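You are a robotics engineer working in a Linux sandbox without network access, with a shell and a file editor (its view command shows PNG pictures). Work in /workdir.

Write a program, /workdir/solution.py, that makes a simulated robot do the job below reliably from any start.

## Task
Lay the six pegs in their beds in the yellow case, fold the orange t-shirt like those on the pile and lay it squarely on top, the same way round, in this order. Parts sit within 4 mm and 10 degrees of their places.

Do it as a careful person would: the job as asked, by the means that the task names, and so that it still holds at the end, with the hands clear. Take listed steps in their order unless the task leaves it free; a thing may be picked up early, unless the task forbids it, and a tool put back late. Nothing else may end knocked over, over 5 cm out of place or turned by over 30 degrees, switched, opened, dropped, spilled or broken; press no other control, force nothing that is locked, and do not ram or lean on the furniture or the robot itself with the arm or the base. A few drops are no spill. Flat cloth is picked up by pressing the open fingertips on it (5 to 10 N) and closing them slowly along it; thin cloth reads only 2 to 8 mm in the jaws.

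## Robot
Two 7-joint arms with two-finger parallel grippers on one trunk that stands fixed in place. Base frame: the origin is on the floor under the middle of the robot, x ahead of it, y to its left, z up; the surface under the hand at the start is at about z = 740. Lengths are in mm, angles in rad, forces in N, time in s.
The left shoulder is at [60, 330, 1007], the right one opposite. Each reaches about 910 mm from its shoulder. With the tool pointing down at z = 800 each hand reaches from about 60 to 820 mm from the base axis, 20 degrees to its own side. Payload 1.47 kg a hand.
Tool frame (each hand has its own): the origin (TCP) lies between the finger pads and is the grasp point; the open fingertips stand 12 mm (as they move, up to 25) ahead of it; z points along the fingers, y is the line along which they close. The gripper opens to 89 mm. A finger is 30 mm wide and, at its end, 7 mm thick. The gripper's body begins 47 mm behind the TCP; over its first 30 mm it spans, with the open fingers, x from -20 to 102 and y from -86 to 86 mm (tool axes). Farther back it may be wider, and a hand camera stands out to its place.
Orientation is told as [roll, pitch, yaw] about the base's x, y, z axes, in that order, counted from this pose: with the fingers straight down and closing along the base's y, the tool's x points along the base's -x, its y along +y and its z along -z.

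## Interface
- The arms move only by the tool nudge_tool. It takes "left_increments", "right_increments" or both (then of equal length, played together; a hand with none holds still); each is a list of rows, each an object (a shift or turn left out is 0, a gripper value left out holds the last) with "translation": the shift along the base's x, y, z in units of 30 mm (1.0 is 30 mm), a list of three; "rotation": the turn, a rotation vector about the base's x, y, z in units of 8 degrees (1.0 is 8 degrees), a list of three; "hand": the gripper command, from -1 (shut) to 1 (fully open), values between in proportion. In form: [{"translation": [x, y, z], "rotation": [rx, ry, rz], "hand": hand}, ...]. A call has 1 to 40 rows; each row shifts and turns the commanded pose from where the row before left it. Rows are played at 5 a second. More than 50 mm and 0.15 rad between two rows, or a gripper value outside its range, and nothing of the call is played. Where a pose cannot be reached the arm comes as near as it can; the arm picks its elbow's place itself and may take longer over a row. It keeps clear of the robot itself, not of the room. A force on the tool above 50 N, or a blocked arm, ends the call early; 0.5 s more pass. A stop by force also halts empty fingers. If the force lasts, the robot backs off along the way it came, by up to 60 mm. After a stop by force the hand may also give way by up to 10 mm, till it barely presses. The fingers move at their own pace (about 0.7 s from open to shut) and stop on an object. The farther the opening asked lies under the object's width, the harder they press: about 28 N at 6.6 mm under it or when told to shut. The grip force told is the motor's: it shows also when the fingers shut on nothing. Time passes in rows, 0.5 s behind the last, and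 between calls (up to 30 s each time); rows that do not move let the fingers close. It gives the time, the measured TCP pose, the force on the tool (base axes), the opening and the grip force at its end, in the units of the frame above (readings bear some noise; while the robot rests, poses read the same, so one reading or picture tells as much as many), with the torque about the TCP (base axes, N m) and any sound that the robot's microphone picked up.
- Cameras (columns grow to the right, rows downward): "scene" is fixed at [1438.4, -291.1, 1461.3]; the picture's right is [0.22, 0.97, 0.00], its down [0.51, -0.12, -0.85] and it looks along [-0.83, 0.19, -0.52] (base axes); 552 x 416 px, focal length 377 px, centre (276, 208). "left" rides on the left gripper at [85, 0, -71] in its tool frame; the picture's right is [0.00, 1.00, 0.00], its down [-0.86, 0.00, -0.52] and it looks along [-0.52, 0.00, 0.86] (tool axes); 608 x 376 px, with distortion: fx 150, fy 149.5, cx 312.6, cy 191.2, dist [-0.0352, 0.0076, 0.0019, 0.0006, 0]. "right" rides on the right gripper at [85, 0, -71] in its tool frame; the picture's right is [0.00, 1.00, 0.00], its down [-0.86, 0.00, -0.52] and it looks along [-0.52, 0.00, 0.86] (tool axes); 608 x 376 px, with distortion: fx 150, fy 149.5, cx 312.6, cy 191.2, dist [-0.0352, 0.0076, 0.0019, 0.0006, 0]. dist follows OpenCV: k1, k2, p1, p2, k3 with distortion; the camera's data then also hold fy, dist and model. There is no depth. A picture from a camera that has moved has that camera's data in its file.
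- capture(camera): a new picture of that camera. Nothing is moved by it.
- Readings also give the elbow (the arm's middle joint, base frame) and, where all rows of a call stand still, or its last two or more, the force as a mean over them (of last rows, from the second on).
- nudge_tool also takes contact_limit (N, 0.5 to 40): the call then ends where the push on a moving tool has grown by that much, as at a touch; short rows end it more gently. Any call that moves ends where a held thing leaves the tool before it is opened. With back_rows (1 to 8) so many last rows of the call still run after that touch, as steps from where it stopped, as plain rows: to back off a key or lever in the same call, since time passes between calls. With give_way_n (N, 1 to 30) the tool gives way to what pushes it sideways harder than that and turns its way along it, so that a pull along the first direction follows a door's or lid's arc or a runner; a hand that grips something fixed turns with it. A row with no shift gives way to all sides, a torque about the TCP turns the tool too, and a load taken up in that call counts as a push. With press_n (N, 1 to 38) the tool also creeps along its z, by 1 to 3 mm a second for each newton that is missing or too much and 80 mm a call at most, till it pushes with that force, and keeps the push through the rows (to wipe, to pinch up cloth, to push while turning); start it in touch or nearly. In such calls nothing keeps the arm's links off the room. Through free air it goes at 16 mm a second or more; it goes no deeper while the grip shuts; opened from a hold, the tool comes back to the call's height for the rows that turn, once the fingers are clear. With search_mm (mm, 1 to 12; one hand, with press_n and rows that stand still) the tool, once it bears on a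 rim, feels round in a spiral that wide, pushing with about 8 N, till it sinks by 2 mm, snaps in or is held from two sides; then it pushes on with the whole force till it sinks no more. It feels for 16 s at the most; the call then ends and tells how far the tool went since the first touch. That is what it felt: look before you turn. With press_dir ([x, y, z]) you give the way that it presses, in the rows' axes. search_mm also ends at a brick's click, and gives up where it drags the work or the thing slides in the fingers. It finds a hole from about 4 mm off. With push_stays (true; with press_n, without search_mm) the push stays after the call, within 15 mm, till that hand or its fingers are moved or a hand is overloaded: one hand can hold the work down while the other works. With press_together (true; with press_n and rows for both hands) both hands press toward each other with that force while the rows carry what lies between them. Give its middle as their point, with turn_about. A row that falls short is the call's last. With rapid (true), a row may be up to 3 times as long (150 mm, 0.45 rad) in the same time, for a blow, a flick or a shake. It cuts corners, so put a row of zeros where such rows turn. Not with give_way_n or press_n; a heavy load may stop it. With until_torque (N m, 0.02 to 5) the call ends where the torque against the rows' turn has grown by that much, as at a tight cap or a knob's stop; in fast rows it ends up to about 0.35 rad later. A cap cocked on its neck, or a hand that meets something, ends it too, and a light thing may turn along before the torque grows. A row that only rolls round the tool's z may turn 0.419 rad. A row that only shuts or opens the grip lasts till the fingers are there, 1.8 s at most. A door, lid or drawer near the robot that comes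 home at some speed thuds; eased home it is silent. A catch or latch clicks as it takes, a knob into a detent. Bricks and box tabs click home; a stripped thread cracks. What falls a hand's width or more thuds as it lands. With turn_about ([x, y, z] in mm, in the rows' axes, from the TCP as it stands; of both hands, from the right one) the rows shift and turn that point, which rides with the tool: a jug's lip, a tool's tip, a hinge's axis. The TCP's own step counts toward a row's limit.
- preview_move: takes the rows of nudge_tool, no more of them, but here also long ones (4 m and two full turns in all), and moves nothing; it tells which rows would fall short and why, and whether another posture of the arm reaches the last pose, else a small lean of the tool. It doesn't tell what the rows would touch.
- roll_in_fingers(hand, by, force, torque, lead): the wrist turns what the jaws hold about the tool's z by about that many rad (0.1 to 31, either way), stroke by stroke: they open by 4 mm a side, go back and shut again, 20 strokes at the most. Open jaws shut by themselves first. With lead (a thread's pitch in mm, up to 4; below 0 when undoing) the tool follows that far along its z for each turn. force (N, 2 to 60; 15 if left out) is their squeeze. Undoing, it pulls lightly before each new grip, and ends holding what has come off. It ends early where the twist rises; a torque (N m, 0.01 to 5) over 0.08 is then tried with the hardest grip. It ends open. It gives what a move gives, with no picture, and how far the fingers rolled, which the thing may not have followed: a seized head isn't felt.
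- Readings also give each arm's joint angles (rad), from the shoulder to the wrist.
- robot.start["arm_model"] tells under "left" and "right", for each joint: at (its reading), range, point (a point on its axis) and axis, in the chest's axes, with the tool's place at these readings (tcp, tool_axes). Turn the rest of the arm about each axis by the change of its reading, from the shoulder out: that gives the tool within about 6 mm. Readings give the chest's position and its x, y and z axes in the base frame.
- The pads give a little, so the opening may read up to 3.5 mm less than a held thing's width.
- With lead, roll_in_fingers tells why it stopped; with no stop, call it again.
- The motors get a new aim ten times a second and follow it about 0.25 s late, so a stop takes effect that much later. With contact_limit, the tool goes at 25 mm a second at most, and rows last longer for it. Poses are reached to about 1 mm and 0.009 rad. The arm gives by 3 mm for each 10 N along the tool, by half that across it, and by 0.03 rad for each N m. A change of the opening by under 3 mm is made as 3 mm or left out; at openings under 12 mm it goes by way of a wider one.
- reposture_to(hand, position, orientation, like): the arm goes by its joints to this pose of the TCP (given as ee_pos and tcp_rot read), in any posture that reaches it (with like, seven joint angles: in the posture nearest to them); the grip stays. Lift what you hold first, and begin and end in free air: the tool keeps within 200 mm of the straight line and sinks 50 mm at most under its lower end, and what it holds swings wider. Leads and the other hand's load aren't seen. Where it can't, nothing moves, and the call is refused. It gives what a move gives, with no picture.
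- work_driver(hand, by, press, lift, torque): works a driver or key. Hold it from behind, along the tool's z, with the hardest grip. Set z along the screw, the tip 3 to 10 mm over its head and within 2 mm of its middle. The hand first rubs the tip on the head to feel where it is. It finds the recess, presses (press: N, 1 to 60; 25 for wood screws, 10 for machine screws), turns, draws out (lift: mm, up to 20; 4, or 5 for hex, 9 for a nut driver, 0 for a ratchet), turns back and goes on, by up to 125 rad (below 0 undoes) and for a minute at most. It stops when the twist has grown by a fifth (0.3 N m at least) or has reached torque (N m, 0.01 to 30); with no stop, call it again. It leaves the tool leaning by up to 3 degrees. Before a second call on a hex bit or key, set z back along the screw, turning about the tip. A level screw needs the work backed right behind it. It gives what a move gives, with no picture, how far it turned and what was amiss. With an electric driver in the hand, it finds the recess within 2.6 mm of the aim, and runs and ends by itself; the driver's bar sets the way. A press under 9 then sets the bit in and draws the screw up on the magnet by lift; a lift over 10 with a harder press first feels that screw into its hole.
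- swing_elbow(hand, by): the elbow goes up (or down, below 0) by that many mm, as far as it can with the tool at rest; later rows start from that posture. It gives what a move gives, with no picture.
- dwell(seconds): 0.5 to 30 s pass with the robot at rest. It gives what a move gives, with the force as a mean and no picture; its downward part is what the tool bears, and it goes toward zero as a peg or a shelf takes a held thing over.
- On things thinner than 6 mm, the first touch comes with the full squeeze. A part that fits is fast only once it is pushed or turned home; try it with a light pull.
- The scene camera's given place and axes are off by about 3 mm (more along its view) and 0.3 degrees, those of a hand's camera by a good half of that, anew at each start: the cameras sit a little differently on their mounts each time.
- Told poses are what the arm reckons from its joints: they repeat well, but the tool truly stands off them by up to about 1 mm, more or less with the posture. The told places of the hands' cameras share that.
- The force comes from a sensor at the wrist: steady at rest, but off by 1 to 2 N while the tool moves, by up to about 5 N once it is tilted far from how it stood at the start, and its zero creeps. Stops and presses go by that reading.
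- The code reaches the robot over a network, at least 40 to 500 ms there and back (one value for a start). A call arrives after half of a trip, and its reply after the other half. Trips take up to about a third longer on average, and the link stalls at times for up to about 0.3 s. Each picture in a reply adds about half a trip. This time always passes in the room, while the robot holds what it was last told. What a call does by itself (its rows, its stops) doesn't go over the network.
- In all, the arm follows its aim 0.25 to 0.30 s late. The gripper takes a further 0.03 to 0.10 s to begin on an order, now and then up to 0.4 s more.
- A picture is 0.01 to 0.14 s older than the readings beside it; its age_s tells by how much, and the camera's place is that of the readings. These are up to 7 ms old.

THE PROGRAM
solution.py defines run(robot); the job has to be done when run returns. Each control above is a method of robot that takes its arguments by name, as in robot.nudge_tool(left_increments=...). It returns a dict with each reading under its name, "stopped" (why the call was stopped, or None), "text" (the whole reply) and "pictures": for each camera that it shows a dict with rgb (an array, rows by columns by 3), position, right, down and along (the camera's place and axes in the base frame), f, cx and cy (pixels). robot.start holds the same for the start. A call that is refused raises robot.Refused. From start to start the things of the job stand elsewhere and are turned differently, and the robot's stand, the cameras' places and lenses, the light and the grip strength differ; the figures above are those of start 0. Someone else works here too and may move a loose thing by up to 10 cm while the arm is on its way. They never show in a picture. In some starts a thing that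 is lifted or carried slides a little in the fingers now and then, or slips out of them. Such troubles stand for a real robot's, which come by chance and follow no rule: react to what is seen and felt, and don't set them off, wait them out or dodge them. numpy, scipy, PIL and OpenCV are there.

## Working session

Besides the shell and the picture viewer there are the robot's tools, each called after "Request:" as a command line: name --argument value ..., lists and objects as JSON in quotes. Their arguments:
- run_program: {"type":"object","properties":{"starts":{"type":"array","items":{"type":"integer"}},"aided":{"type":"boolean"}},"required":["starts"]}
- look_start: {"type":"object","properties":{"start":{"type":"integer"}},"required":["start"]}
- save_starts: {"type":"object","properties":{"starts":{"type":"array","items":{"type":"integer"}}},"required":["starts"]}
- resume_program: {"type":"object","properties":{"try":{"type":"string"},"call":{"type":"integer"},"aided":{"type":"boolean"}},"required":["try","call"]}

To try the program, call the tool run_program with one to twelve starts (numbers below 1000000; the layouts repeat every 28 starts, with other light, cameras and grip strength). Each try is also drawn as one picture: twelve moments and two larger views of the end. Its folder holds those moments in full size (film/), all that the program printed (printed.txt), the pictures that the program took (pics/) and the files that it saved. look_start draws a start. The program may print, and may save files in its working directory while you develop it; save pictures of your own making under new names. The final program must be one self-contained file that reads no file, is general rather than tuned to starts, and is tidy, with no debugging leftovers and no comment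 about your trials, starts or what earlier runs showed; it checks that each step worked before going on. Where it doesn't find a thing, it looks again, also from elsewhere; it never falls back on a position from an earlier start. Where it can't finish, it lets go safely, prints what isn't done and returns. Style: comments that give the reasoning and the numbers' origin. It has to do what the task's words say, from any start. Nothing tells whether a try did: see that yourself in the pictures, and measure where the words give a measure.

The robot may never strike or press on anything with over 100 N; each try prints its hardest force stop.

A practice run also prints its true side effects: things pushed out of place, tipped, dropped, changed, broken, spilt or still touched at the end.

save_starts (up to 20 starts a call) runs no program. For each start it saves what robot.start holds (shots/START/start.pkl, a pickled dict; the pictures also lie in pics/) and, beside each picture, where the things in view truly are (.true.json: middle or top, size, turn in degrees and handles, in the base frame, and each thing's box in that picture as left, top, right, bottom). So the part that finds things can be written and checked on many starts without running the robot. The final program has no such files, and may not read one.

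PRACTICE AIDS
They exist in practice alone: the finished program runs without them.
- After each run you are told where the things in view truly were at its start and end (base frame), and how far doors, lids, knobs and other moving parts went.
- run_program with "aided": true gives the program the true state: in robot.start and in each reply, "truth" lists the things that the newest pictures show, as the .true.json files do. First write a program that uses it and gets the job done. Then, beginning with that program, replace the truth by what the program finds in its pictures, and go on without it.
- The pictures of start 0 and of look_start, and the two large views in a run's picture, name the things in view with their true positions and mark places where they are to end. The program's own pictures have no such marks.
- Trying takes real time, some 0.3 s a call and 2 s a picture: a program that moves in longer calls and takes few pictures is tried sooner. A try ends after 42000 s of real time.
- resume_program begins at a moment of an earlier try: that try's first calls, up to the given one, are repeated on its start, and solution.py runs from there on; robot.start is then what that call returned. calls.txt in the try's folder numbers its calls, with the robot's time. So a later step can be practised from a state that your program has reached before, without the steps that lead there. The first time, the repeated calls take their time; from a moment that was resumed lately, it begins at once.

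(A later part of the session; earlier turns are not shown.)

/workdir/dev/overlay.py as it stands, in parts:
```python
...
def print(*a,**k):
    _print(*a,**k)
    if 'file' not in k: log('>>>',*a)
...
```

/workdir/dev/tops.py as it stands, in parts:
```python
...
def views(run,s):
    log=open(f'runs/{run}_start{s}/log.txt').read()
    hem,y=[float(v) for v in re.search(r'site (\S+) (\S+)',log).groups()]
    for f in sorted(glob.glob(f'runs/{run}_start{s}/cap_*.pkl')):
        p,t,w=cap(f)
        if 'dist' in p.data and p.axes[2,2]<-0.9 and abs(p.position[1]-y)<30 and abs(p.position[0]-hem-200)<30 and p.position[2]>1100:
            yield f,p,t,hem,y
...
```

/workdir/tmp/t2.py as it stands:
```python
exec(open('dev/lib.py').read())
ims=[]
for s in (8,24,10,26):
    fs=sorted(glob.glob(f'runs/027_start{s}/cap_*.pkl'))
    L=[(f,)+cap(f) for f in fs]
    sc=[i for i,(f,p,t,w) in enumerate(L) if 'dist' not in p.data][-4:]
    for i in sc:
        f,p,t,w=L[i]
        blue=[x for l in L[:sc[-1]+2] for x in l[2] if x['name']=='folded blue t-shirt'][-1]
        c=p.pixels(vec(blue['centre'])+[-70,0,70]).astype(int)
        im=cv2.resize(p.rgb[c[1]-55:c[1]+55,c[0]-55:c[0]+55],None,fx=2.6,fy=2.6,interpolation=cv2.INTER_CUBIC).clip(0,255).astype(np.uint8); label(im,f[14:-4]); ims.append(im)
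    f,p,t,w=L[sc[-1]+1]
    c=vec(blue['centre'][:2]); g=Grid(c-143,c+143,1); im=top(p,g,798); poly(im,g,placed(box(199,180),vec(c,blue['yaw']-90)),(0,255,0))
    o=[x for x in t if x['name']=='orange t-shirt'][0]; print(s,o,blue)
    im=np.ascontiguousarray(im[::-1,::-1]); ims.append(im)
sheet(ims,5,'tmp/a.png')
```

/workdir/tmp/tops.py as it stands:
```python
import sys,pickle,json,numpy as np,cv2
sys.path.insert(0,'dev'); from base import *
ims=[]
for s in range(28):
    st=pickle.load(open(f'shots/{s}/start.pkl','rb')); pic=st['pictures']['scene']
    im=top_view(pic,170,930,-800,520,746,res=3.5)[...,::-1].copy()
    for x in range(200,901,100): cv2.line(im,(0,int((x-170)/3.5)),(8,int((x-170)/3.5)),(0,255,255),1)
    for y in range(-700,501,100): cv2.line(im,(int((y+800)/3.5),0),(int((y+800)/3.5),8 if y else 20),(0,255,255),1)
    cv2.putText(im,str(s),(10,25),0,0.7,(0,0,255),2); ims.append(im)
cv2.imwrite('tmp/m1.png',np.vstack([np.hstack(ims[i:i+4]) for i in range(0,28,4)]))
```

```bash
cd /workdir; cat runs/027_start10/log.txt | cut -c1-210 | sed -n 1,190p
```

```text
variant 9
#1 body t=5.3 r=11 L=[500, 269, 1074] w88.9 g0 [0, 0, 0] R=[481, -330, 1106] w88.9 g0 [0, 0, 0] 
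#2 survey t=6.8 r=4 L=[600, 260, 1024] w88.9 g0 [0, -1, -1] 
#3 cap left survey [[517, -368, 747], [425, -365, 745], [352, -330, 748], [457, -495, 745]] [328, -443, 755] 0.23
#4 calibrate t=13.7 r=13 L=[508, 336, 896] w88.9 g0 [0, 0, 0] 
#5 cap left calibrate [[517, -368, 747], [425, -365, 745], [352, -330, 748], [457, -495, 745]] [328, -443, 755] 0.23
#6 calibrate t=20.0 r=13 L=[508, 334, 894] w88.9 g0 [0, 0, 0] 
#7 cap left calibrate [[517, -368, 747], [425, -365, 745], [352, -330, 748], [457, -495, 745]] [328, -443, 755] 0.23
#8 body t=24.1 r=10 L=[450, 279, 1075] w88.9 g0 [0, -1, 0] 
#9 look_from t=26.6 r=6 R=[571, -479, 1073] w88.9 g0 [0, 0, 0] 
#10 cap right look_from [[517, -368, 747], [425, -365, 745], [352, -330, 748], [457, -495, 745]] [328, -443, 755] 0.23
    locate_pile [699.4, -431.4, -0.3]
#11 look_from t=29.9 r=8 R=[601, -432, 952] w88.9 g0 [0, 0, 0] 
#12 cap right look_from [[517, -368, 747], [425, -365, 745], [352, -330, 748], [457, -495, 745]] [328, -443, 755] 0.23
    locate_pile [700.5, -431.0, -0.7]
    locate_board [691.6, -430.6, -1.5]
#13 look_from t=32.8 r=7 R=[358, -430, 1072] w88.9 g0 [0, 0, 0] 
#14 cap right look_from [[517, -368, 747], [425, -365, 745], [352, -330, 748], [457, -495, 745]] [328, -443, 755] 0.23
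    locate_basket [417.1, -411.0, 0.8]
site 328.56891679561147 -55.62288907576226
#15 hover t=35.4 r=6 R=[417, -218, 965] w88.9 g0 [0, 0, 0] e[22, -347, 1302] j[21, -18, -3, 136, -1, 62, -72] 
#16 shove_basket t=36.8 r=3 R=[417, -220, 865] w88.9 g0 [0, 0, 0] 
#17 shove_basket t=39.5 r=7 R=[417, -219, 815] w88.9 g0 [0, 0, 0] 
#18 shove_basket t=41.5 r=31 R=[417, -264, 815] w88.9 g0 [0, 0, 0] 
#19 shove_basket t=43.1 r=20 R=[417, -263, 965] w88.9 g0 [0, 0, 0] 
#20 hover t=44.7 r=4 L=[459, 244, 1045] w88.9 g0 [0, 0, 0] e[41, 329, 1304] j[8, -14, 4, 118, 1, 75, 12] 
#21 hover t=47.2 r=6 R=[459, -356, 1045] w88.9 g0 [0, 0, 0] e[32, -329, 1303] j[-3, -16, 0, 120, 0, 75, -4] 
#22 look_from t=48.7 r=4 R=[349, -444, 1072] w88.9 g0 [0, 0, 0] 
#23 cap right look_from [[517, -402, 747], [425, -399, 745], [352, -362, 748], [455, -529, 745]] [326, -475, 755] 0.23
    locate_tip [[456.3, -527.8], [423.7, -436.2]]
#24 hover t=52.4 r=9 R=[457, -528, 955] w88.9 g0 [0, 0, 0] e[87, -345, 1303] j[-22, -4, -4, 124, 0, 61, -136] 
#25 pinch t=54.5 r=20 R=[456, -527, 775] w35.9 g0 [0, 0, 0] 
#26 pinch t=60.9 r=212 R=[459, -528, 772] w3.9 g7 [1, 0, 6] 
#27 carry t=64.9 r=103 R=[421, -436, 1291] w3.9 g7 [0, 0, 0] 
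#28 carry t=72.1 r=147 R=[488, -76, 1345] w3.6 g6 [-1, 0, 0] 
   * hang
#29 cap scene T [[536, 20, 1054], [499, -11, 902], [479, -104, 899], [489, -54, 1327]] [568, -71, 1111] 0.14
#30 get_diagonal t=74.1 r=34 L=[459, 244, 1045] w88.9 g0 [0, 0, 0] R=[488, -77, 1345] w3.6 g6 [-1, 0, -1] 
#31 look_from t=79.1 r=85 L=[488, 114, 994] w88.9 g0 [0, 0, -2] 
#32 cap left look_from [[524, 22, 1052], [492, -22, 901], [487, -114, 900], [489, -54, 1327]] [568, -64, 1111] 0.14
#33 look_from t=81.8 r=39 L=[628, 64, 964] w88.9 g0 [0, 0, -2] 
#34 cap left look_from [[524, 22, 1052], [492, -22, 901], [487, -114, 900], [488, -54, 1327]] [568, -64, 1111] 0.14
#35 look_from t=85.2 r=54 L=[378, 62, 964] w88.9 g0 [0, 0, -2] 
#36 cap left look_from [[524, 22, 1052], [492, -22, 901], [487, -114, 900], [488, -54, 1327]] [568, -64, 1111] 0.14
    find_lowest [477.1, -71.2, 900.0]
#37 take_lowest t=88.3 r=54 L=[476, -65, 911] w69.9 g0 [0, 0, -2] 
#38 take_lowest t=94.9 r=122 L=[476, -65, 911] w2.1 g7 [0, 0, -2] 
#39 tauten t=97.7 r=51 L=[476, -70, 863] w2.1 g7 [0, 0, 0] 
    tauten 474.622
   * taut
#40 cap scene T [[574, -31, 1046], [479, -31, 858], [496, -172, 907], [489, -54, 1326]] [560, -86, 1107] 0.13
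#41 carry t=100.6 r=50 L=[488, 164, 1094] w2.1 g7 [0, -2, 0] R=[489, -274, 1096] w3.6 g5 [0, 2, 0] 
#42 carry t=104.6 r=70 L=[713, 157, 782] w2.1 g7 [0, -2, 0] R=[714, -299, 782] w3.6 g5 [0, 2, 1] 
#43 let_go t=106.4 r=24 L=[736, 158, 836] w28.1 g0 [0, 0, 0] R=[735, -299, 835] w27.6 g0 [0, 0, 0] 
#44 rise t=108.7 r=5 L=[734, 158, 954] w28.1 g0 [0, 0, 0] R=[735, -299, 956] w27.6 g0 [0, 0, 0] 
#45 hover t=112.3 r=7 L=[459, 245, 1045] w28.1 g0 [0, 0, 0] e[41, 331, 1304] j[10, -14, 2, 118, 1, 75, 11] 
#46 hover t=115.4 r=11 R=[458, -355, 1045] w27.6 g0 [0, 0, 0] e[32, -323, 1303] j[-8, -16, 4, 120, 1, 75, -5] 
#47 look_from t=117.8 r=8 L=[460, -56, 1073] w88.9 g0 [0, -1, 0] 
#48 cap left look_from [[624, -33, 742], [782, 133, 743], [499, 68, 743], [718, -301, 748]] [544, -158, 748] 0.66
#49 hover t=120.0 r=4 L=[458, 245, 1045] w88.9 g0 [0, 0, 0] e[39, 328, 1304] j[7, -14, 5, 119, 1, 75, 11] 
    find_sleeves [[776.6, 116.9], [528.9, -120.5]]
   VISION WRONG [[777, 117], [529, -120]] [[513, 59], [717, -292]]
#50 hover t=122.5 r=5 L=[514, 60, 955] w88.9 g0 [0, 0, 0] e[171, 299, 1281] j[2, 14, 32, 104, -8, 64, -24] 
#51 hover t=124.9 r=5 R=[717, -291, 955] w27.6 g0 [0, 0, 0] e[291, -311, 1194] j[5, 41, -3, 60, 2, 79, 62] 
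#52 pinch t=127.1 r=11 L=[513, 59, 771] w36.4 g0 [0, 0, 1] R=[717, -292, 771] w35.6 g0 [0, 0, 0] 
#53 pinch t=133.5 r=140 L=[514, 59, 767] w3.1 g24 [1, -1, 5] R=[718, -292, 768] w7.3 g3 [0, 0, 6] 
#54 carry t=136.6 r=66 L=[557, 143, 1112] w3.1 g23 [0, -1, 0] R=[556, -254, 1110] w4.4 g24 [0, 0, 0] 
#55 tauten t=138.4 r=33 L=[558, 141, 1111] w3.1 g24 [0, 0, 0] 
    tauten 395.006
   * sleeves up
#56 cap scene T [[561, -183, 823], [565, 85, 808], [557, 157, 1090], [556, -267, 1093]] [520, -59, 993] 0.21
#57 carry t=144.7 r=130 L=[652, 135, 781] w3.1 g24 [0, 0, 0] R=[653, -246, 781] w4.4 g24 [0, 0, 0] 
#58 let_go t=147.3 r=29 L=[675, 135, 836] w28.3 g0 [0, -1, 0] R=[675, -246, 836] w28.3 g0 [0, 0, 0] 
#59 rise t=149.5 r=5 L=[675, 135, 954] w28.3 g0 [0, 0, 0] R=[675, -246, 954] w28.3 g0 [0, 0, 0] 
#60 hover t=151.9 r=5 L=[458, 244, 1044] w28.3 g0 [0, 0, 1] e[39, 328, 1304] j[6, -14, 5, 119, 1, 75, 11] 
#61 hover t=154.8 r=6 R=[458, -355, 1044] w28.3 g0 [0, 0, 0] e[32, -326, 1303] j[-5, -16, 1, 120, 0, 75, -4] 
#62 look_from t=157.2 r=5 L=[460, -56, 1074] w88.9 g0 [0, -1, 1] 
#63 cap left look_from [[402, -199, 742], [382, 88, 748], [647, 157, 751], [660, -263, 752]] [549, -60, 747] 0.67
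#64 hover t=160.1 r=6 L=[459, 243, 1045] w88.9 g0 [0, 0, 0] e[41, 329, 1304] j[8, -14, 4, 118, 1, 75, 12] 
   print 0
    find_hem [[397.0, 75.0], [413.2, -183.2]]
#65 hover t=164.2 r=10 L=[398, 75, 955] w88.9 g0 [0, 0, 0] e[68, 321, 1304] j[33, -8, 4, 128, 1, 60, 130] 
#66 hover t=167.3 r=7 R=[413, -183, 955] w28.3 g0 [0, 0, 0] e[34, -345, 1303] j[25, -16, -2, 135, -1, 61, -70] 
#67 pinch t=169.5 r=11 L=[397, 75, 771] w35.9 g0 [0, 0, 0] R=[413, -184, 771] w35.1 g0 [0, 0, 0] 
#68 pinch t=171.5 r=36 L=[398, 75, 767] w3.6 g24 [1, 0, 5] R=[416, -183, 767] w3.6 g24 [1, 0, 6] 
#69 carry t=175.0 r=68 L=[554, 70, 1187] w3.1 g24 [0, 0, 0] R=[556, -181, 1186] w3.6 g24 [0, 0, 0] 
#70 tauten t=177.9 r=51 L=[554, 112, 1186] w3.1 g24 [0, -3, 0] row 10 (left hand): TOUCH
    tauten 288.58
   * hem up
#71 cap scene T [[555, -192, 1162], [555, 124, 1167], [530, 117, 869], [533, -180, 877]] [555, -38, 816] 0.12
#72 carry t=183.6 r=99 L=[348, 82, 781] w3.1 g24 [0, -1, 0] R=[348, -194, 781] w3.6 g24 [0, 1, 0] 
#73 let_go t=185.4 r=27 L=[326, 82, 836] w28.3 g0 [0, 0, 0] R=[327, -195, 836] w28.3 g0 [0, 0, 0] 
#74 rise t=186.8 r=3 L=[326, 82, 955] w28.3 g0 [0, -1, 0] R=[326, -195, 955] w28.3 g0 [0, 0, 0] 
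#75 hover t=190.1 r=7 L=[459, 245, 1046] w28.3 g0 [0, 0, 0] e[40, 331, 1304] j[9, -14, 3, 119, 1, 75, 12] 
#76 hover t=193.0 r=6 R=[458, -356, 1045] w28.3 g0 [0, 0, 0] e[32, -327, 1303] j[-4, -16, 1, 120, 0, 75, -4] 
#77 look_from t=196.3 r=8 L=[461, -55, 1072] w88.9 g0 [0, 0, 1] 
#78 cap left look_from [[320, -199, 742], [322, 91, 749], [582, 81, 741], [586, -200, 744]] [694, -65, 742] 0.92
#79 hover t=199.2 r=6 L=[459, 244, 1045] w88.9 g0 [0, 0, 0] e[40, 328, 1304] j[7, -14, 5, 119, 1, 75, 11] 
   print 0
    fit_shirt [[318.6, -54.3, -1.2], 0.037]
   fold 1 [319, -54, -1] [145, 180, 3, 87, 87]
#80 hover t=201.9 r=6 L=[594, 106, 955] w88.9 g0 [0, 0, 0] e[219, 337, 1259] j[-15, 24, 41, 95, -7, 63, 25] 
#81 hover t=204.2 r=5 R=[345, -196, 955] w28.3 g0 [0, 0, 0] e[-32, -372, 1287] j[25, -30, 1, 147, 0, 63, 26] 
#82 side_fold t=207.2 r=7 R=[344, 81, 811] w35.6 g0 [0, 0, 0] 
#83 pinch t=209.4 r=11 L=[593, 106, 776] w49.9 g0 [0, 0, 0] R=[344, 80, 771] w50.4 g0 [0, 0, 0] 
#84 pinch t=215.7 r=149 L=[595, 103, 768] w6.8 g10 [0, -1, 6] R=[346, 81, 768] w3.1 g24 [0, -2, 6] 
#85 carry t=218.3 r=67 L=[587, -35, 774] w6.5 g9 [0, -1, 1] R=[342, -11, 775] w3.1 g24 [0, 0, 0] 
#86 let_go t=220.9 r=43 L=[585, -52, 829] w26.5 g0 [-1, -1, 1] R=[340, -28, 830] w26.5 g0 [0, 0, 0] 
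#87 side_fold t=224.6 r=14 L=[590, 104, 955] w26.5 g0 [0, 0, 0] R=[341, -216, 954] w26.5 g0 [0, 0, 0] 
#88 hover t=226.3 r=4 L=[458, 244, 1045] w26.5 g0 [0, 0, 0] e[40, 328, 1304] j[7, -14, 5, 119, 1, 75, 11] 
#89 hover t=228.7 r=5 R=[458, -355, 1044] w26.5 g0 [0, 0, 0] e[32, -325, 1303] j[-6, -16, 2, 120, 1, 75, -4] 
#90 look_from t=231.9 r=6 L=[460, -54, 1073] w88.9 g0 [0, -1, 1] 
#91 cap left look_from [[310, -175, 742], [318, -26, 756], [579, -18, 755], [571, -197, 743]] [688, -56, 742] 0.7
#92 hover t=234.8 r=6 L=[459, 243, 1045] w88.9 g0 [0, 0, 0] e[39, 326, 1304] j[5, -14, 7, 119, 2, 75, 11] 
   fold -1 [319, -54, -1] [119, 172, -6, 83, 85]
#93 hover t=237.4 r=6 R=[587, -218, 954] w26.5 g0 [0, 0, 0] e[181, -362, 1277] j[-32, 17, 45, 105, -2, 61, 14] 
#94 hover t=239.9 r=5 L=[330, 85, 955] w88.9 g0 [1, 0, 0] e[23, 361, 1301] j[41, -20, 1, 139, 1, 61, 40] 
#95 side_fold t=242.8 r=6 L=[330, -164, 809] w35.9 g0 [0, 0, 0] 
#96 pinch t=245.2 r=9 L=[330, -163, 771] w49.9 g0 [0, 0, 0] R=[587, -218, 776] w50.4 g0 [0, -1, 0] 
#97 pinch t=248.2 r=52 L=[331, -164, 767] w3.1 g24 [0, 1, 6] R=[588, -215, 766] w4.7 g24 [-2, 0, 7] 
#98 carry t=250.7 r=59 L=[331, -116, 776] w3.1 g24 [1, 0, 0] R=[589, -88, 773] w4.7 g24 [0, -1, 0] 
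#99 let_go t=252.5 r=33 L=[331, -98, 830] w26.5 g0 [1, 0, -1] R=[588, -70, 828] w25.5 g0 [0, -1, 0] 
#100 side_fold t=255.0 r=9 L=[330, 104, 955] w26.5 g0 [0, 0, 0] R=[588, -216, 955] w25.5 g0 [0, 0, 0] 
#101 hover t=257.0 r=3 L=[459, 244, 1044] w26.5 g0 [0, -1, 0] e[41, 329, 1304] j[8, -14, 4, 119, 1, 75, 11] 
#102 hover t=259.4 r=5 R=[459, -355, 1046] w25.5 g0 [0, 0, 0] e[34, -325, 1304] j[-6, -15, 2, 120, 1, 76, -4] 
#103 look_from t=261.8 r=5 L=[459, -56, 1073] w88.9 g0 [0, -1, 1] 
#104 cap left look_from [[307, -114, 760], [315, -48, 756], [575, -36, 755], [567, -104, 758]] [685, -74, 742] 0.51
#105 hover t=264.0 r=4 L=[458, 245, 1044] w88.9 g0 [0, -1, 0] e[39, 326, 1304] j[5, -14, 6, 119, 2, 75, 11] 
   half [-10, -9, 373] [[666, -8], [661, -136]]
#106 hover t=267.0 r=6 L=[666, 0, 953] w88.9 g0 [0, 0, 0] e[283, 260, 1191] j[14, 42, 16, 64, 6, 68, 112] 
#107 hover t=270.8 r=7 R=[660, -144, 954] w25.5 g0 [0, 0, 0] e[252, -332, 1235] j[-7, 31, 25, 83, 6, 64, 103] 
#108 pinch t=273.0 r=12 L=[666, 0, 775] w35.9 g0 [1, 0, 0] R=[660, -143, 774] w35.6 g0 [0, 0, 0] 
#109 pinch t=279.4 r=133 L=[666, -4, 771] w7.3 g2 [-1, 0, 6] R=[661, -140, 771] w5.2 g15 [-1, -1, 7] 
#110 carry t=284.2 r=102 L=[352, 6, 778] w3.1 g23 [0, -1, 6] R=[350, -135, 778] w5.2 g16 [1, 0, 3] 
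#111 let_go t=286.8 r=44 L=[333, 7, 831] w26.5 g0 [0, 0, 0] R=[334, -134, 832] w26.0 g0 [0, 0, 0] 
#112 rise t=289.2 r=7 L=[333, 8, 954] w26.5 g0 [0, -1, 0] R=[333, -135, 953] w26.0 g0 [0, 0, 0] 
#113 hover t=292.4 r=8 L=[459, 245, 1045] w26.5 g0 [0, 0, 0] e[40, 330, 1304] j[8, -14, 3, 119, 1, 75, 11] 
#114 hover t=295.4 r=5 R=[459, -356, 1045] w26.0 g0 [0, 0, 0] e[33, -326, 1303] j[-5, -15, 1, 120, 1, 75, -4] 
#115 look_from t=297.8 r=5 L=[460, -56, 1073] w88.9 g0 [0, -1, 1] 
#116 cap left look_from [[321, -95, 759], [330, -40, 756], [382, -19, 751], [412, -110, 751]] [363, -61, 781] 0.24
#117 hover t=300.0 r=4 L=[458, 244, 1044] w88.9 g0 [0, 0, 0] e[40, 327, 1304] j[6, -14, 6, 119, 1, 75, 11] 
#118 look_from t=301.9 r=4 R=[592, -432, 953] w88.9 g0 [0, 0, 0] 
#119 cap right look_from [[321, -95, 759], [330, -40, 756], [382, -19, 751], [412, -110, 751]] [363, -61, 781] 0.24
    locate_pile [700.1, -431.0, -1.1]
    locate_board [691.3, -430.6, -1.7]
#120 hover t=305.0 r=6 R=[666, -564, 952] w88.9 g0 [0, 0, 0] e[270, -404, 1205] j[-18, 38, -4, 66, 3, 76, 68] 
#121 drag t=307.4 r=5 R=[665, -562, 759] w88.9 g0 [0, 0, 0] 
#122 drag t=316.2 r=34 R=[669, -182, 753] w88.9 g0 [0, -3, 4] 
#123 rise t=318.4 r=6 R=[669, -183, 954] w88.9 g0 [0, 0, 0] 
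#124 hover t=321.4 r=7 R=[459, -355, 1044] w88.9 g0 [0, 0, 0] e[33, -328, 1303] j[-4, -15, 1, 120, 0, 75, -4] 
#125 look_from t=324.8 r=7 L=[563, -60, 984] w88.9 g0 [0, -1, 1] 
#126 cap left look_from [[321, -95, 759], [330, -40, 756], [382, -19, 751], [412, -110, 751]] [363, -61, 781] 0.24
    locate_pile [701.3, -57.7, 0.7]
#127 hover t=328.0 r=7 L=[459, 244, 1045] w88.9 g0 [0, 0, 0] e[40, 329, 1304] j[8, -14, 4, 119, 1, 75, 11] 
#128 look_from t=331.2 r=6 L=[460, -55, 1074] w88.9 g0 [0, 0, 0] 
#129 cap left look_from [[321, -95, 759], [330, -40, 756], [382, -19, 751], [412, -110, 751]] [363, -61, 781] 0.24
#130 hover t=334.1 r=5 L=[459, 244, 1044] w88.9 g0 [0, 0, 0] e[40, 326, 1304] j[5, -14, 6, 119, 1, 75, 11] 
   package [408, -64, -4] [162, 179, -82, 85, 0]
#131 hover t=337.1 r=6 L=[485, -4, 954] w88.9 g0 [0, 0, 0] e[150, 287, 1287] j[15, 10, 20, 110, 10, 54, 116] 
#132 hover t=340.2 r=6 R=[476, -134, 954] w88.9 g0 [0, -1, 0] e[84, -314, 1303] j[5, -5, 15, 126, 16, 54, 105] 
#133 pinch t=342.4 r=15 L=[484, -3, 774] w39.5 g0 [1, 0, 1] R=[477, -135, 774] w40.3 g1 [0, 0, 1] 
#134 pinch t=344.6 r=52 L=[485, -5, 774] w6.0 g24 [0, 0, 6] R=[477, -133, 773] w6.5 g24 [-1, 0, 6] 
#135 carry t=347.8 r=63 L=[339, 7, 995] w6.0 g24 [0, -1, 0] R=[331, -128, 996] w6.0 g24 [0, 0, 0] 
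   * package up
#136 cap scene T [[318, -108, 804], [336, -52, 804], [330, -32, 863], [326, -103, 903]] [293, -63, 823] 0.1
#137 carry t=351.6 r=74 L=[620, 8, 966] w6.0 g24 [1, -1, 0] R=[622, -126, 966] w6.0 g24 [0, 0, 0] 
   * over pile
#138 cap scene T [[631, -104, 788], [630, -52, 788], [613, -31, 836], [618, -100, 872]] [584, -62, 792] 0.12
#139 carry t=354.9 r=71 L=[743, 11, 825] w6.0 g24 [0, -1, 0] R=[747, -124, 826] w6.0 g24 [0, 0, 1] 
   * down
#140 cap scene T [[629, -102, 789], [641, -53, 791], [649, -27, 819], [683, -97, 803]] [614, -60, 795] 0.21
#141 let_go t=357.2 r=38 L=[763, 12, 879] w34.1 g0 [1, -1, 0] R=[766, -124, 880] w34.1 g0 [0, 0, 0] 
#142 rise t=358.7 r=3 L=[762, 12, 952] w34.1 g0 [0, -2, 0] R=[765, -125, 954] w34.1 g0 [0, 0, 1] 
#143 hover t=361.6 r=6 L=[458, 244, 1045] w34.1 g0 [1, -1, 0] e[38, 328, 1304] j[6, -14, 5, 119, 1, 75, 11] 
#144 hover t=364.5 r=6 R=[458, -355, 1044] w34.1 g0 [0, 0, 0] e[31, -326, 1303] j[-5, -16, 1, 120, 1, 75, -4] 
#145 cap scene body [[627, -101, 789], [640, -53, 789], [647, -28, 819], [681, -97, 803]] [611, -60, 793] 0.23
#146 look_from t=368.2 r=9 R=[593, -61, 953] w88.9 g0 [0, 0, 0] 
#147 cap right look_from [[627, -101, 789], [640, -53, 789], [647, -28, 819], [681, -97, 803]] [611, -60, 793] 0.23
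#148 look_from t=370.3 r=7 R=[523, 28, 952] w88.9 g0 [0, -1, -1] 
#149 cap right look_from [[627, -101, 789], [640, -53, 789], [647, -28, 819], [681, -97, 803]] [611, -60, 793] 0.23
#150 look_from t=373.8 r=6 R=[653, -127, 954] w88.9 g0 [0, 0, 0] 
#151 cap right look_from [[627, -101, 789], [640, -53, 789], [647, -28, 819], [681, -97, 803]] [611, -60, 793] 0.23
#152 look_from t=376.9 r=6 R=[543, -180, 952] w88.9 g0 [0, 0, 0] 
#153 cap right look_from [[627, -101, 789], [640, -53, 789], [647, -28, 819], [681, -97, 803]] [611, -60, 793] 0.23
#154 look_from t=380.9 r=10 R=[632, 79, 954] w88.9 g0 [0, 0, 0] 
#155 cap right look_from [[627, -101, 789], [640, -53, 789], [647, -28, 819], [681, -97, 803]] [611, -60, 793] 0.23
Traceback (most recent call last):
  File "solution.py", line 1264, in run
    try: body(robot)
         ~~~~^^^^^^^
```

```bash
cd /workdir; python3 tmp/t2.py; python3 dev/tops.py 027 tmp/b.png 6 2.0 0 7 10 26; ls runs/027_start10 | head -80; ls runs/027_start10/film
```

```text
8 {'name': 'orange t-shirt', 'centre': [772.0, -60.0, 801.0], 'corners': [[689.0, -131.0, 814.0], [857.0, -142.0, 799.0], [855.0, 18.0, 807.0], [690.0, 26.0, 805.0]], 'top_z': 825.0, 'own_corners': [[694.0, -95.0, 797.0], [683.0, -37.0, 797.0], [761.0, -20.0, 795.0], [736.0, -98.0, 797.0]], 'lies_open': 0.25, 'neck': [687.0, -39.0, 801.0]} {'name': 'folded blue t-shirt', 'centre': [747.0, -61.0, 776.0], 'size': [180.0, 199.0, 20.0], 'yaw': 90.0, 'tilt': 0, 'foot_top_z': [766.0, 787.0]}
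24 {'name': 'orange t-shirt', 'centre': [714.0, -150.0, 799.0], 'corners': [[632.0, -234.0, 804.0], [805.0, -232.0, 790.0], [785.0, -54.0, 808.0], [625.0, -70.0, 797.0]], 'top_z': 823.0, 'own_corners': [[641.0, -205.0, 795.0], [628.0, -119.0, 796.0], [719.0, -114.0, 794.0], [687.0, -222.0, 796.0]], 'lies_open': 0.28, 'neck': [620.0, -147.0, 788.0]} {'name': 'folded blue t-shirt', 'centre': [688.0, -155.0, 776.0], 'size': [180.0, 199.0, 20.0], 'yaw': 91.0, 'tilt': 0, 'foot_top_z': [766.0, 787.0]}
10 {'name': 'orange t-shirt', 'centre': [686.0, -60.0, 806.0], 'corners': [[603.0, -140.0, 806.0], [755.0, -141.0, 795.0], [752.0, 22.0, 801.0], [607.0, 21.0, 795.0]], 'top_z': 837.0, 'own_corners': [[627.0, -101.0, 789.0], [640.0, -53.0, 789.0], [647.0, -28.0, 819.0], [681.0, -97.0, 803.0]], 'lies_open': 0.23, 'neck': [611.0, -60.0, 793.0]} {'name': 'folded blue t-shirt', 'centre': [699.0, -59.0, 776.0], 'size': [180.0, 199.0, 20.0], 'yaw': 91.0, 'tilt': 0, 'foot_top_z': [766.0, 787.0]}
26 {'name': 'orange t-shirt', 'centre': [643.0, -57.0, 804.0], 'corners': [[559.0, -144.0, 817.0], [724.0, -136.0, 800.0], [715.0, 32.0, 804.0], [567.0, 33.0, 792.0]], 'top_z': 830.0, 'own_corners': [[568.0, -114.0, 801.0], [598.0, -29.0, 788.0], [622.0, -23.0, 813.0], [610.0, -102.0, 802.0]], 'lies_open': 0.26, 'neck': [567.0, -48.0, 789.0]} {'name': 'folded blue t-shirt', 'centre': [653.0, -59.0, 776.0], 'size': [180.0, 199.0, 20.0], 'yaw': 91.0, 'tilt': 0, 'foot_top_z': [766.0, 787.0]}
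calls.txt
cap_003.pkl
cap_005.pkl
cap_007.pkl
cap_010.pkl
cap_012.pkl
cap_014.pkl
cap_023.pkl
cap_029.pkl
cap_032.pkl
cap_034.pkl
cap_036.pkl
cap_040.pkl
cap_048.pkl
cap_056.pkl
cap_063.pkl
cap_071.pkl
cap_078.pkl
cap_091.pkl
cap_104.pkl
cap_116.pkl
cap_119.pkl
cap_126.pkl
cap_129.pkl
cap_136.pkl
cap_138.pkl
cap_140.pkl
cap_145.pkl
cap_147.pkl
cap_149.pkl
cap_151.pkl
cap_153.pkl
cap_155.pkl
film
film.png
log.txt
pics
printed.txt
solution.py
00_0s.png
01_27s.png
02_52s.png
03_72s.png
04_98s.png
05_127s.png
06_157s.png
07_190s.png
08_243s.png
09_287s.png
10_348s.png
11_381s.png
```

View /workdir/start0/pics/000_scene.png

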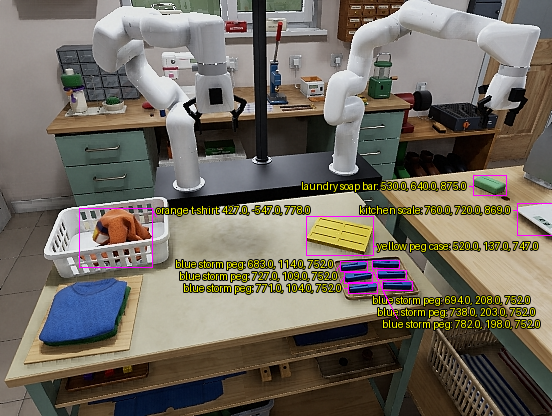

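View /workdir/tmp/a.png

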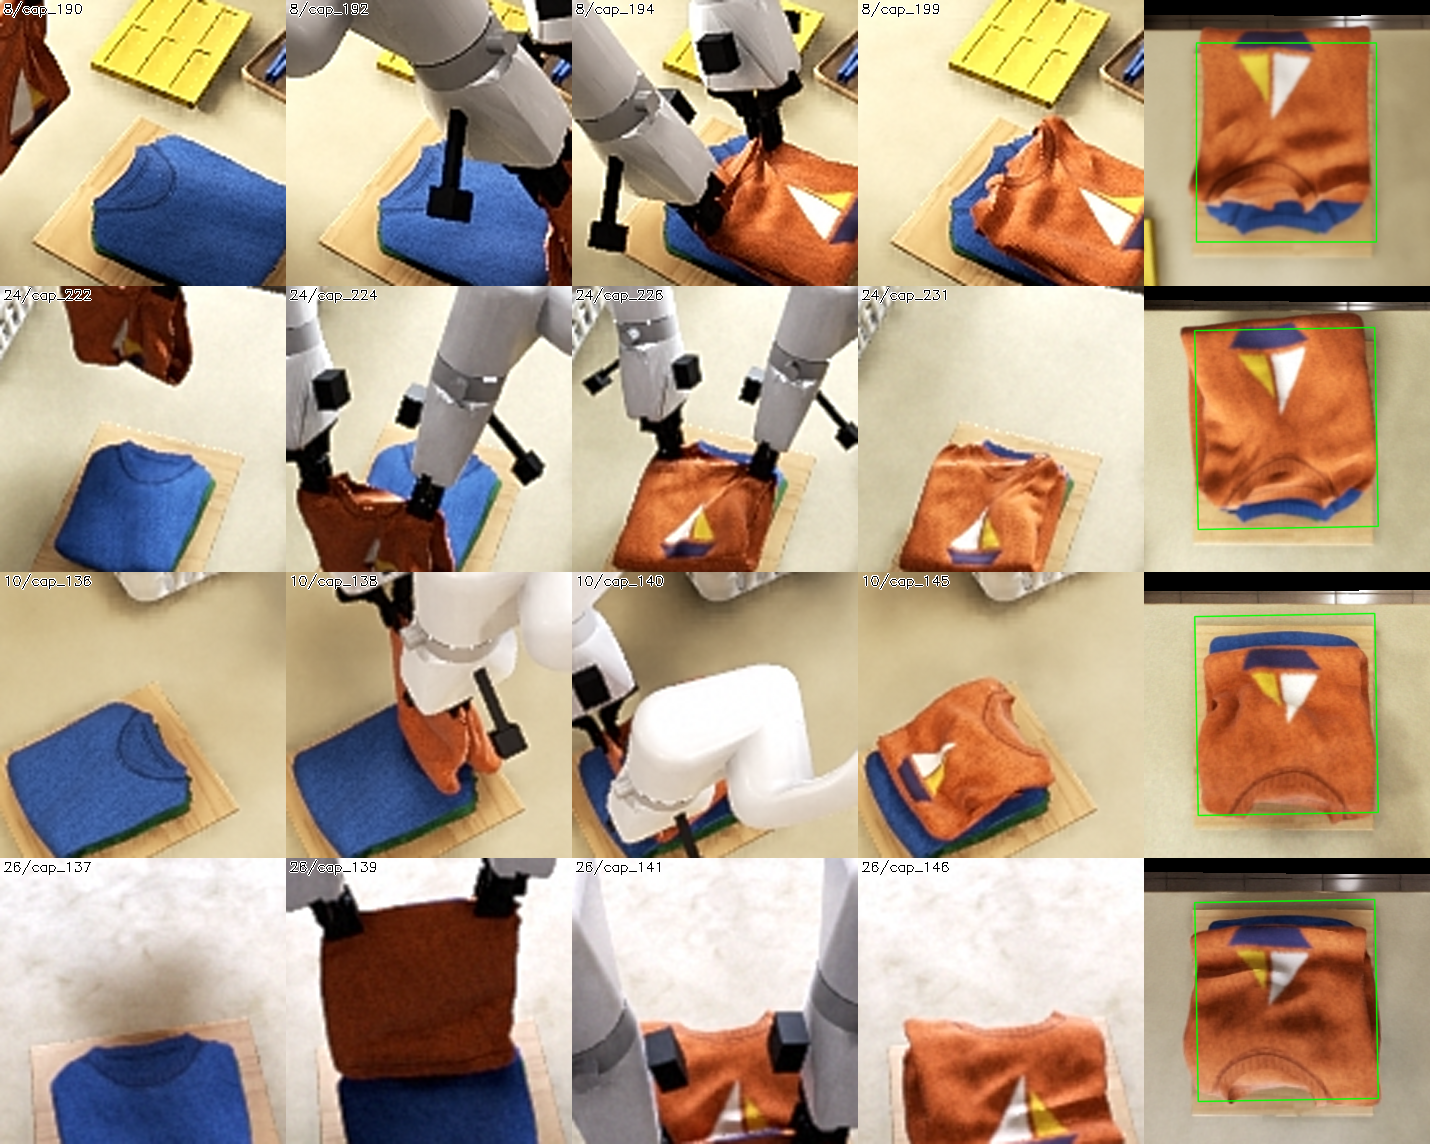

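View /workdir/tmp/b.png

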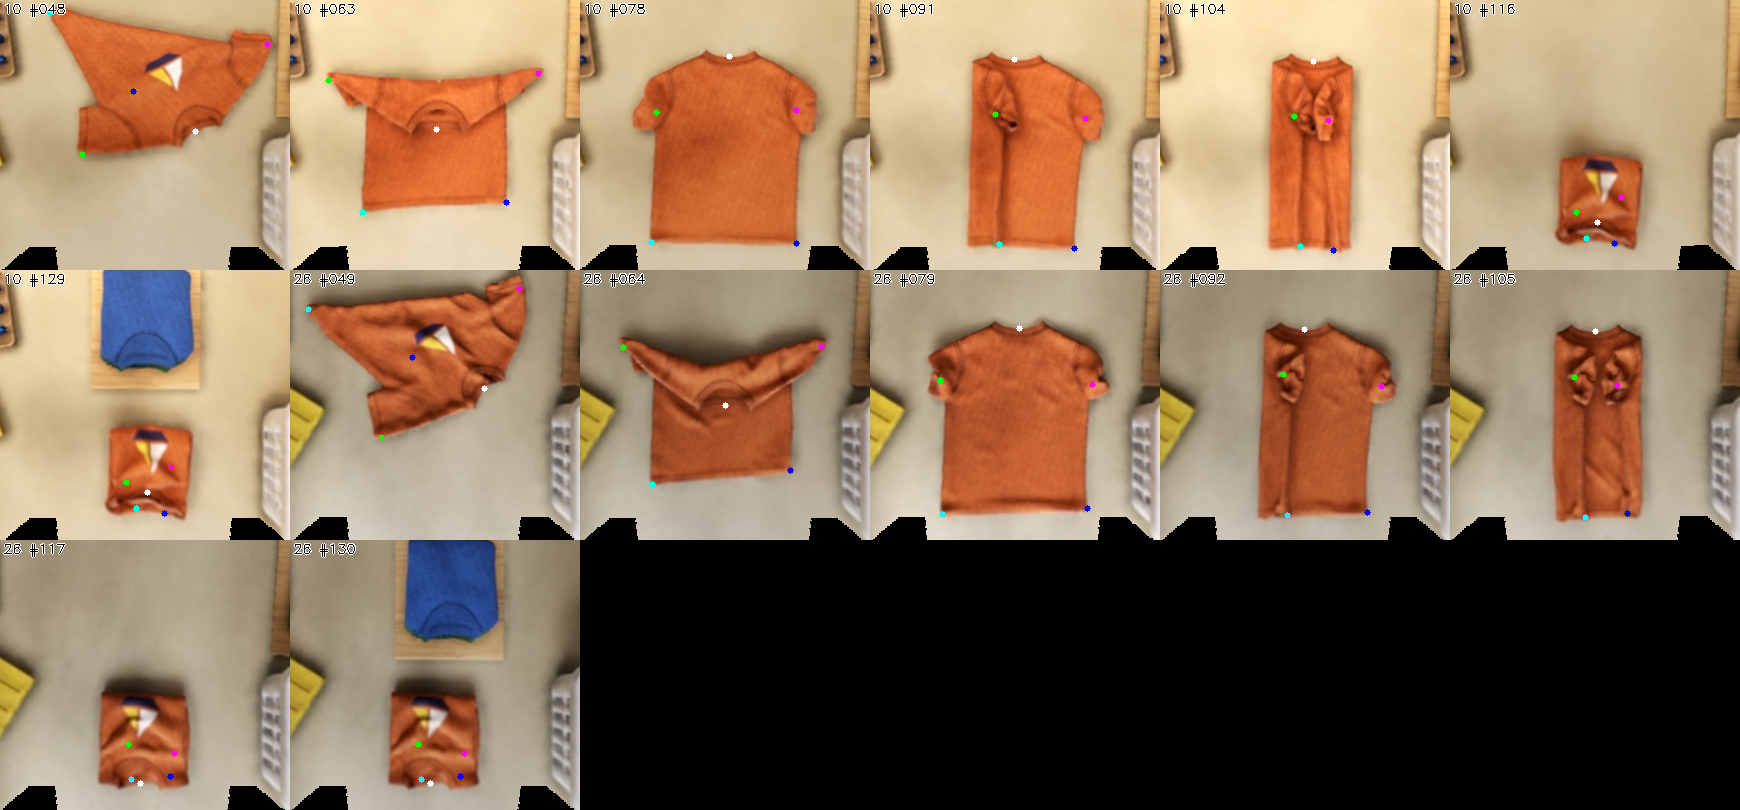

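```bash
cd /workdir; ls runs | tr '\n' ' '; echo; for s in 0 1 4 8 12 17 19 24 2 6; do python3 - <<EOF
import sys; sys.argv=['x']
exec(open('dev/tops.py').read().split("if __name__")[0])
print($s,[f[-7:-4] for f,*_ in views('027',$s)])
EOF
done; grep -n "" runs/027_start19/log.txt | sed -n 20,50p | cut -c1-220
```

```text
002_start1 004_start0 005_start0 006_start0 006_start12 006_start21 007_start1 007_start16 007_start25 007_start6 008_start1 008_start16 008_start25 008_start6 009_start6 010_start6 011_start6 012_start6 013_start6 014_start6 015_start6 016_start6 017_start0 017_start10 017_start12 017_start17 017_start19 017_start2 017_start4 017_start8 018_start10 018_start12 018_start17 018_start26 018_start4 018_start8 019_start1 019_start12 019_start17 019_start24 019_start8 020_start15 021_start0 021_start1 021_start12 021_start17 021_start19 021_start24 021_start4 021_start8 022_start0 022_start1 022_start17 022_start24 022_start4 022_start8 023_start17 023_start24 023_start26 023_start8 024_start0 024_start12 024_start17 024_start24 024_start26 024_start8 025_start0 025_start17 025_start26 025_start8 026_start0 026_start17 026_start26 026_start8 027_start0 027_start1 027_start10 027_start12 027_start17 027_start19 027_start2 027_start24 027_start26 027_start4 027_start6 027_start8 
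0 ['048']
1 ['049', '064', '079', '094', '110', '123']
4 ['049', '064', '079']
8 ['061', '076', '102', '117', '132', '145', '158', '170', '183']
12 ['049', '064', '079', '094', '109', '122', '135']
17 ['044', '059', '074', '090']
19 []
24 ['062', '077', '104', '119', '134', '149', '164', '177', '190', '202', '215']
2 ['049', '064', '079', '094', '109']
6 ['111', '126', '153']
20:site 335.7064446652895 -43.54459870944311
21:#15 hover t=33.8 r=6 R=[422, -205, 964] w88.9 g0 [0, 0, 0] e[31, -342, 1303] j[20, -16, -1, 134, 0, 62, -71] 
22:#16 shove_basket t=35.3 r=3 R=[421, -206, 865] w88.9 g0 [0, 0, 0] 
23:#17 shove_basket t=38.2 r=8 R=[421, -206, 815] w88.9 g0 [0, 0, 0] 
24:#18 shove_basket t=40.1 r=30 R=[421, -252, 815] w88.9 g0 [0, 0, 0] 
25:#19 shove_basket t=41.7 r=27 R=[421, -252, 964] w88.9 g0 [0, 1, 0] 
26:#20 hover t=45.1 r=9 L=[466, 256, 1045] w88.9 g0 [0, 0, 0] e[46, 333, 1304] j[11, -13, 0, 118, 0, 75, 10] 
27:#21 hover t=48.3 r=9 R=[465, -343, 1045] w88.9 g0 [0, 0, 0] e[38, -332, 1304] j[0, -14, -2, 119, 0, 75, -2] 
28:#22 look_from t=50.0 r=5 R=[353, -431, 1073] w88.9 g0 [0, 0, 0] 
29:#23 cap right look_from [[523, -394, 747], [431, -390, 745], [358, -352, 748], [459, -521, 745]] [331, -464, 755] 0.23
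30:    locate_tip [[464.2, -521.1], [434.9, -429.8]]
31:#24 hover t=53.5 r=10 R=[464, -521, 955] w88.9 g0 [0, 0, 0] e[90, -346, 1303] j[-21, -4, -4, 123, 0, 60, -133] 
32:#25 pinch t=55.7 r=20 R=[465, -520, 775] w35.7 g0 [0, 0, 0] 
33:#26 pinch t=62.0 r=224 R=[467, -521, 771] w4.5 g5 [0, 0, 7] 
34:#27 carry t=66.0 r=116 R=[432, -430, 1292] w3.8 g4 [0, 0, -1] 
35:#28 carry t=73.2 r=151 R=[496, -63, 1345] w3.8 g4 [0, 0, 0] 
36:   * hang
37:#29 cap scene T [[572, -83, 1051], [485, 4, 899], [504, -57, 896], [498, -46, 1323]] [544, -94, 1103] 0.14
38:#30 get_diagonal t=75.2 r=31 L=[466, 256, 1045] w88.9 g0 [0, 0, 0] R=[496, -64, 1345] w3.8 g4 [0, 0, 0] 
39:#31 look_from t=80.1 r=86 L=[496, 127, 994] w88.9 g0 [-1, -1, 0] 
40:#32 cap left look_from [[577, -67, 1050], [482, 1, 899], [504, -56, 896], [498, -47, 1322]] [551, -83, 1102] 0.14
41:#33 look_from t=82.2 r=29 L=[635, 76, 963] w88.9 g0 [-1, 0, 0] 
42:#34 cap left look_from [[577, -67, 1050], [482, 0, 899], [504, -56, 896], [498, -47, 1322]] [551, -83, 1102] 0.14
43:#35 look_from t=85.4 r=46 L=[387, 78, 965] w88.9 g0 [-1, 0, 0] 
44:#36 cap left look_from [[577, -67, 1050], [481, 0, 899], [504, -56, 896], [498, -47, 1322]] [551, -83, 1102] 0.14
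45:    find_lowest [487.8, -46.3, 892.0]
46:#37 take_lowest t=88.4 r=50 L=[487, -41, 903] w70.0 g0 [0, 0, 0] 
47:#38 take_lowest t=90.7 r=47 L=[487, -41, 903] w3.1 g28 [0, 0, 0] 
48:#39 tauten t=93.6 r=74 L=[486, -43, 862] w3.1 g28 [0, -1, 0] row 9 (right hand): the held thing left the tool
49:Traceback (most recent call last):
50:  File "solution.py", line 1264, in run
```

```bash
cd /workdir; python3 dev/tops.py 027 tmp/b.png 8 2.6 0 4 0 1 4 8 12 17 24 2 6 19; python3 dev/hangs.py 027 tmp/a.png 0 0 1 4 12 17 2 10 26 19
```

```text
(no output)
```

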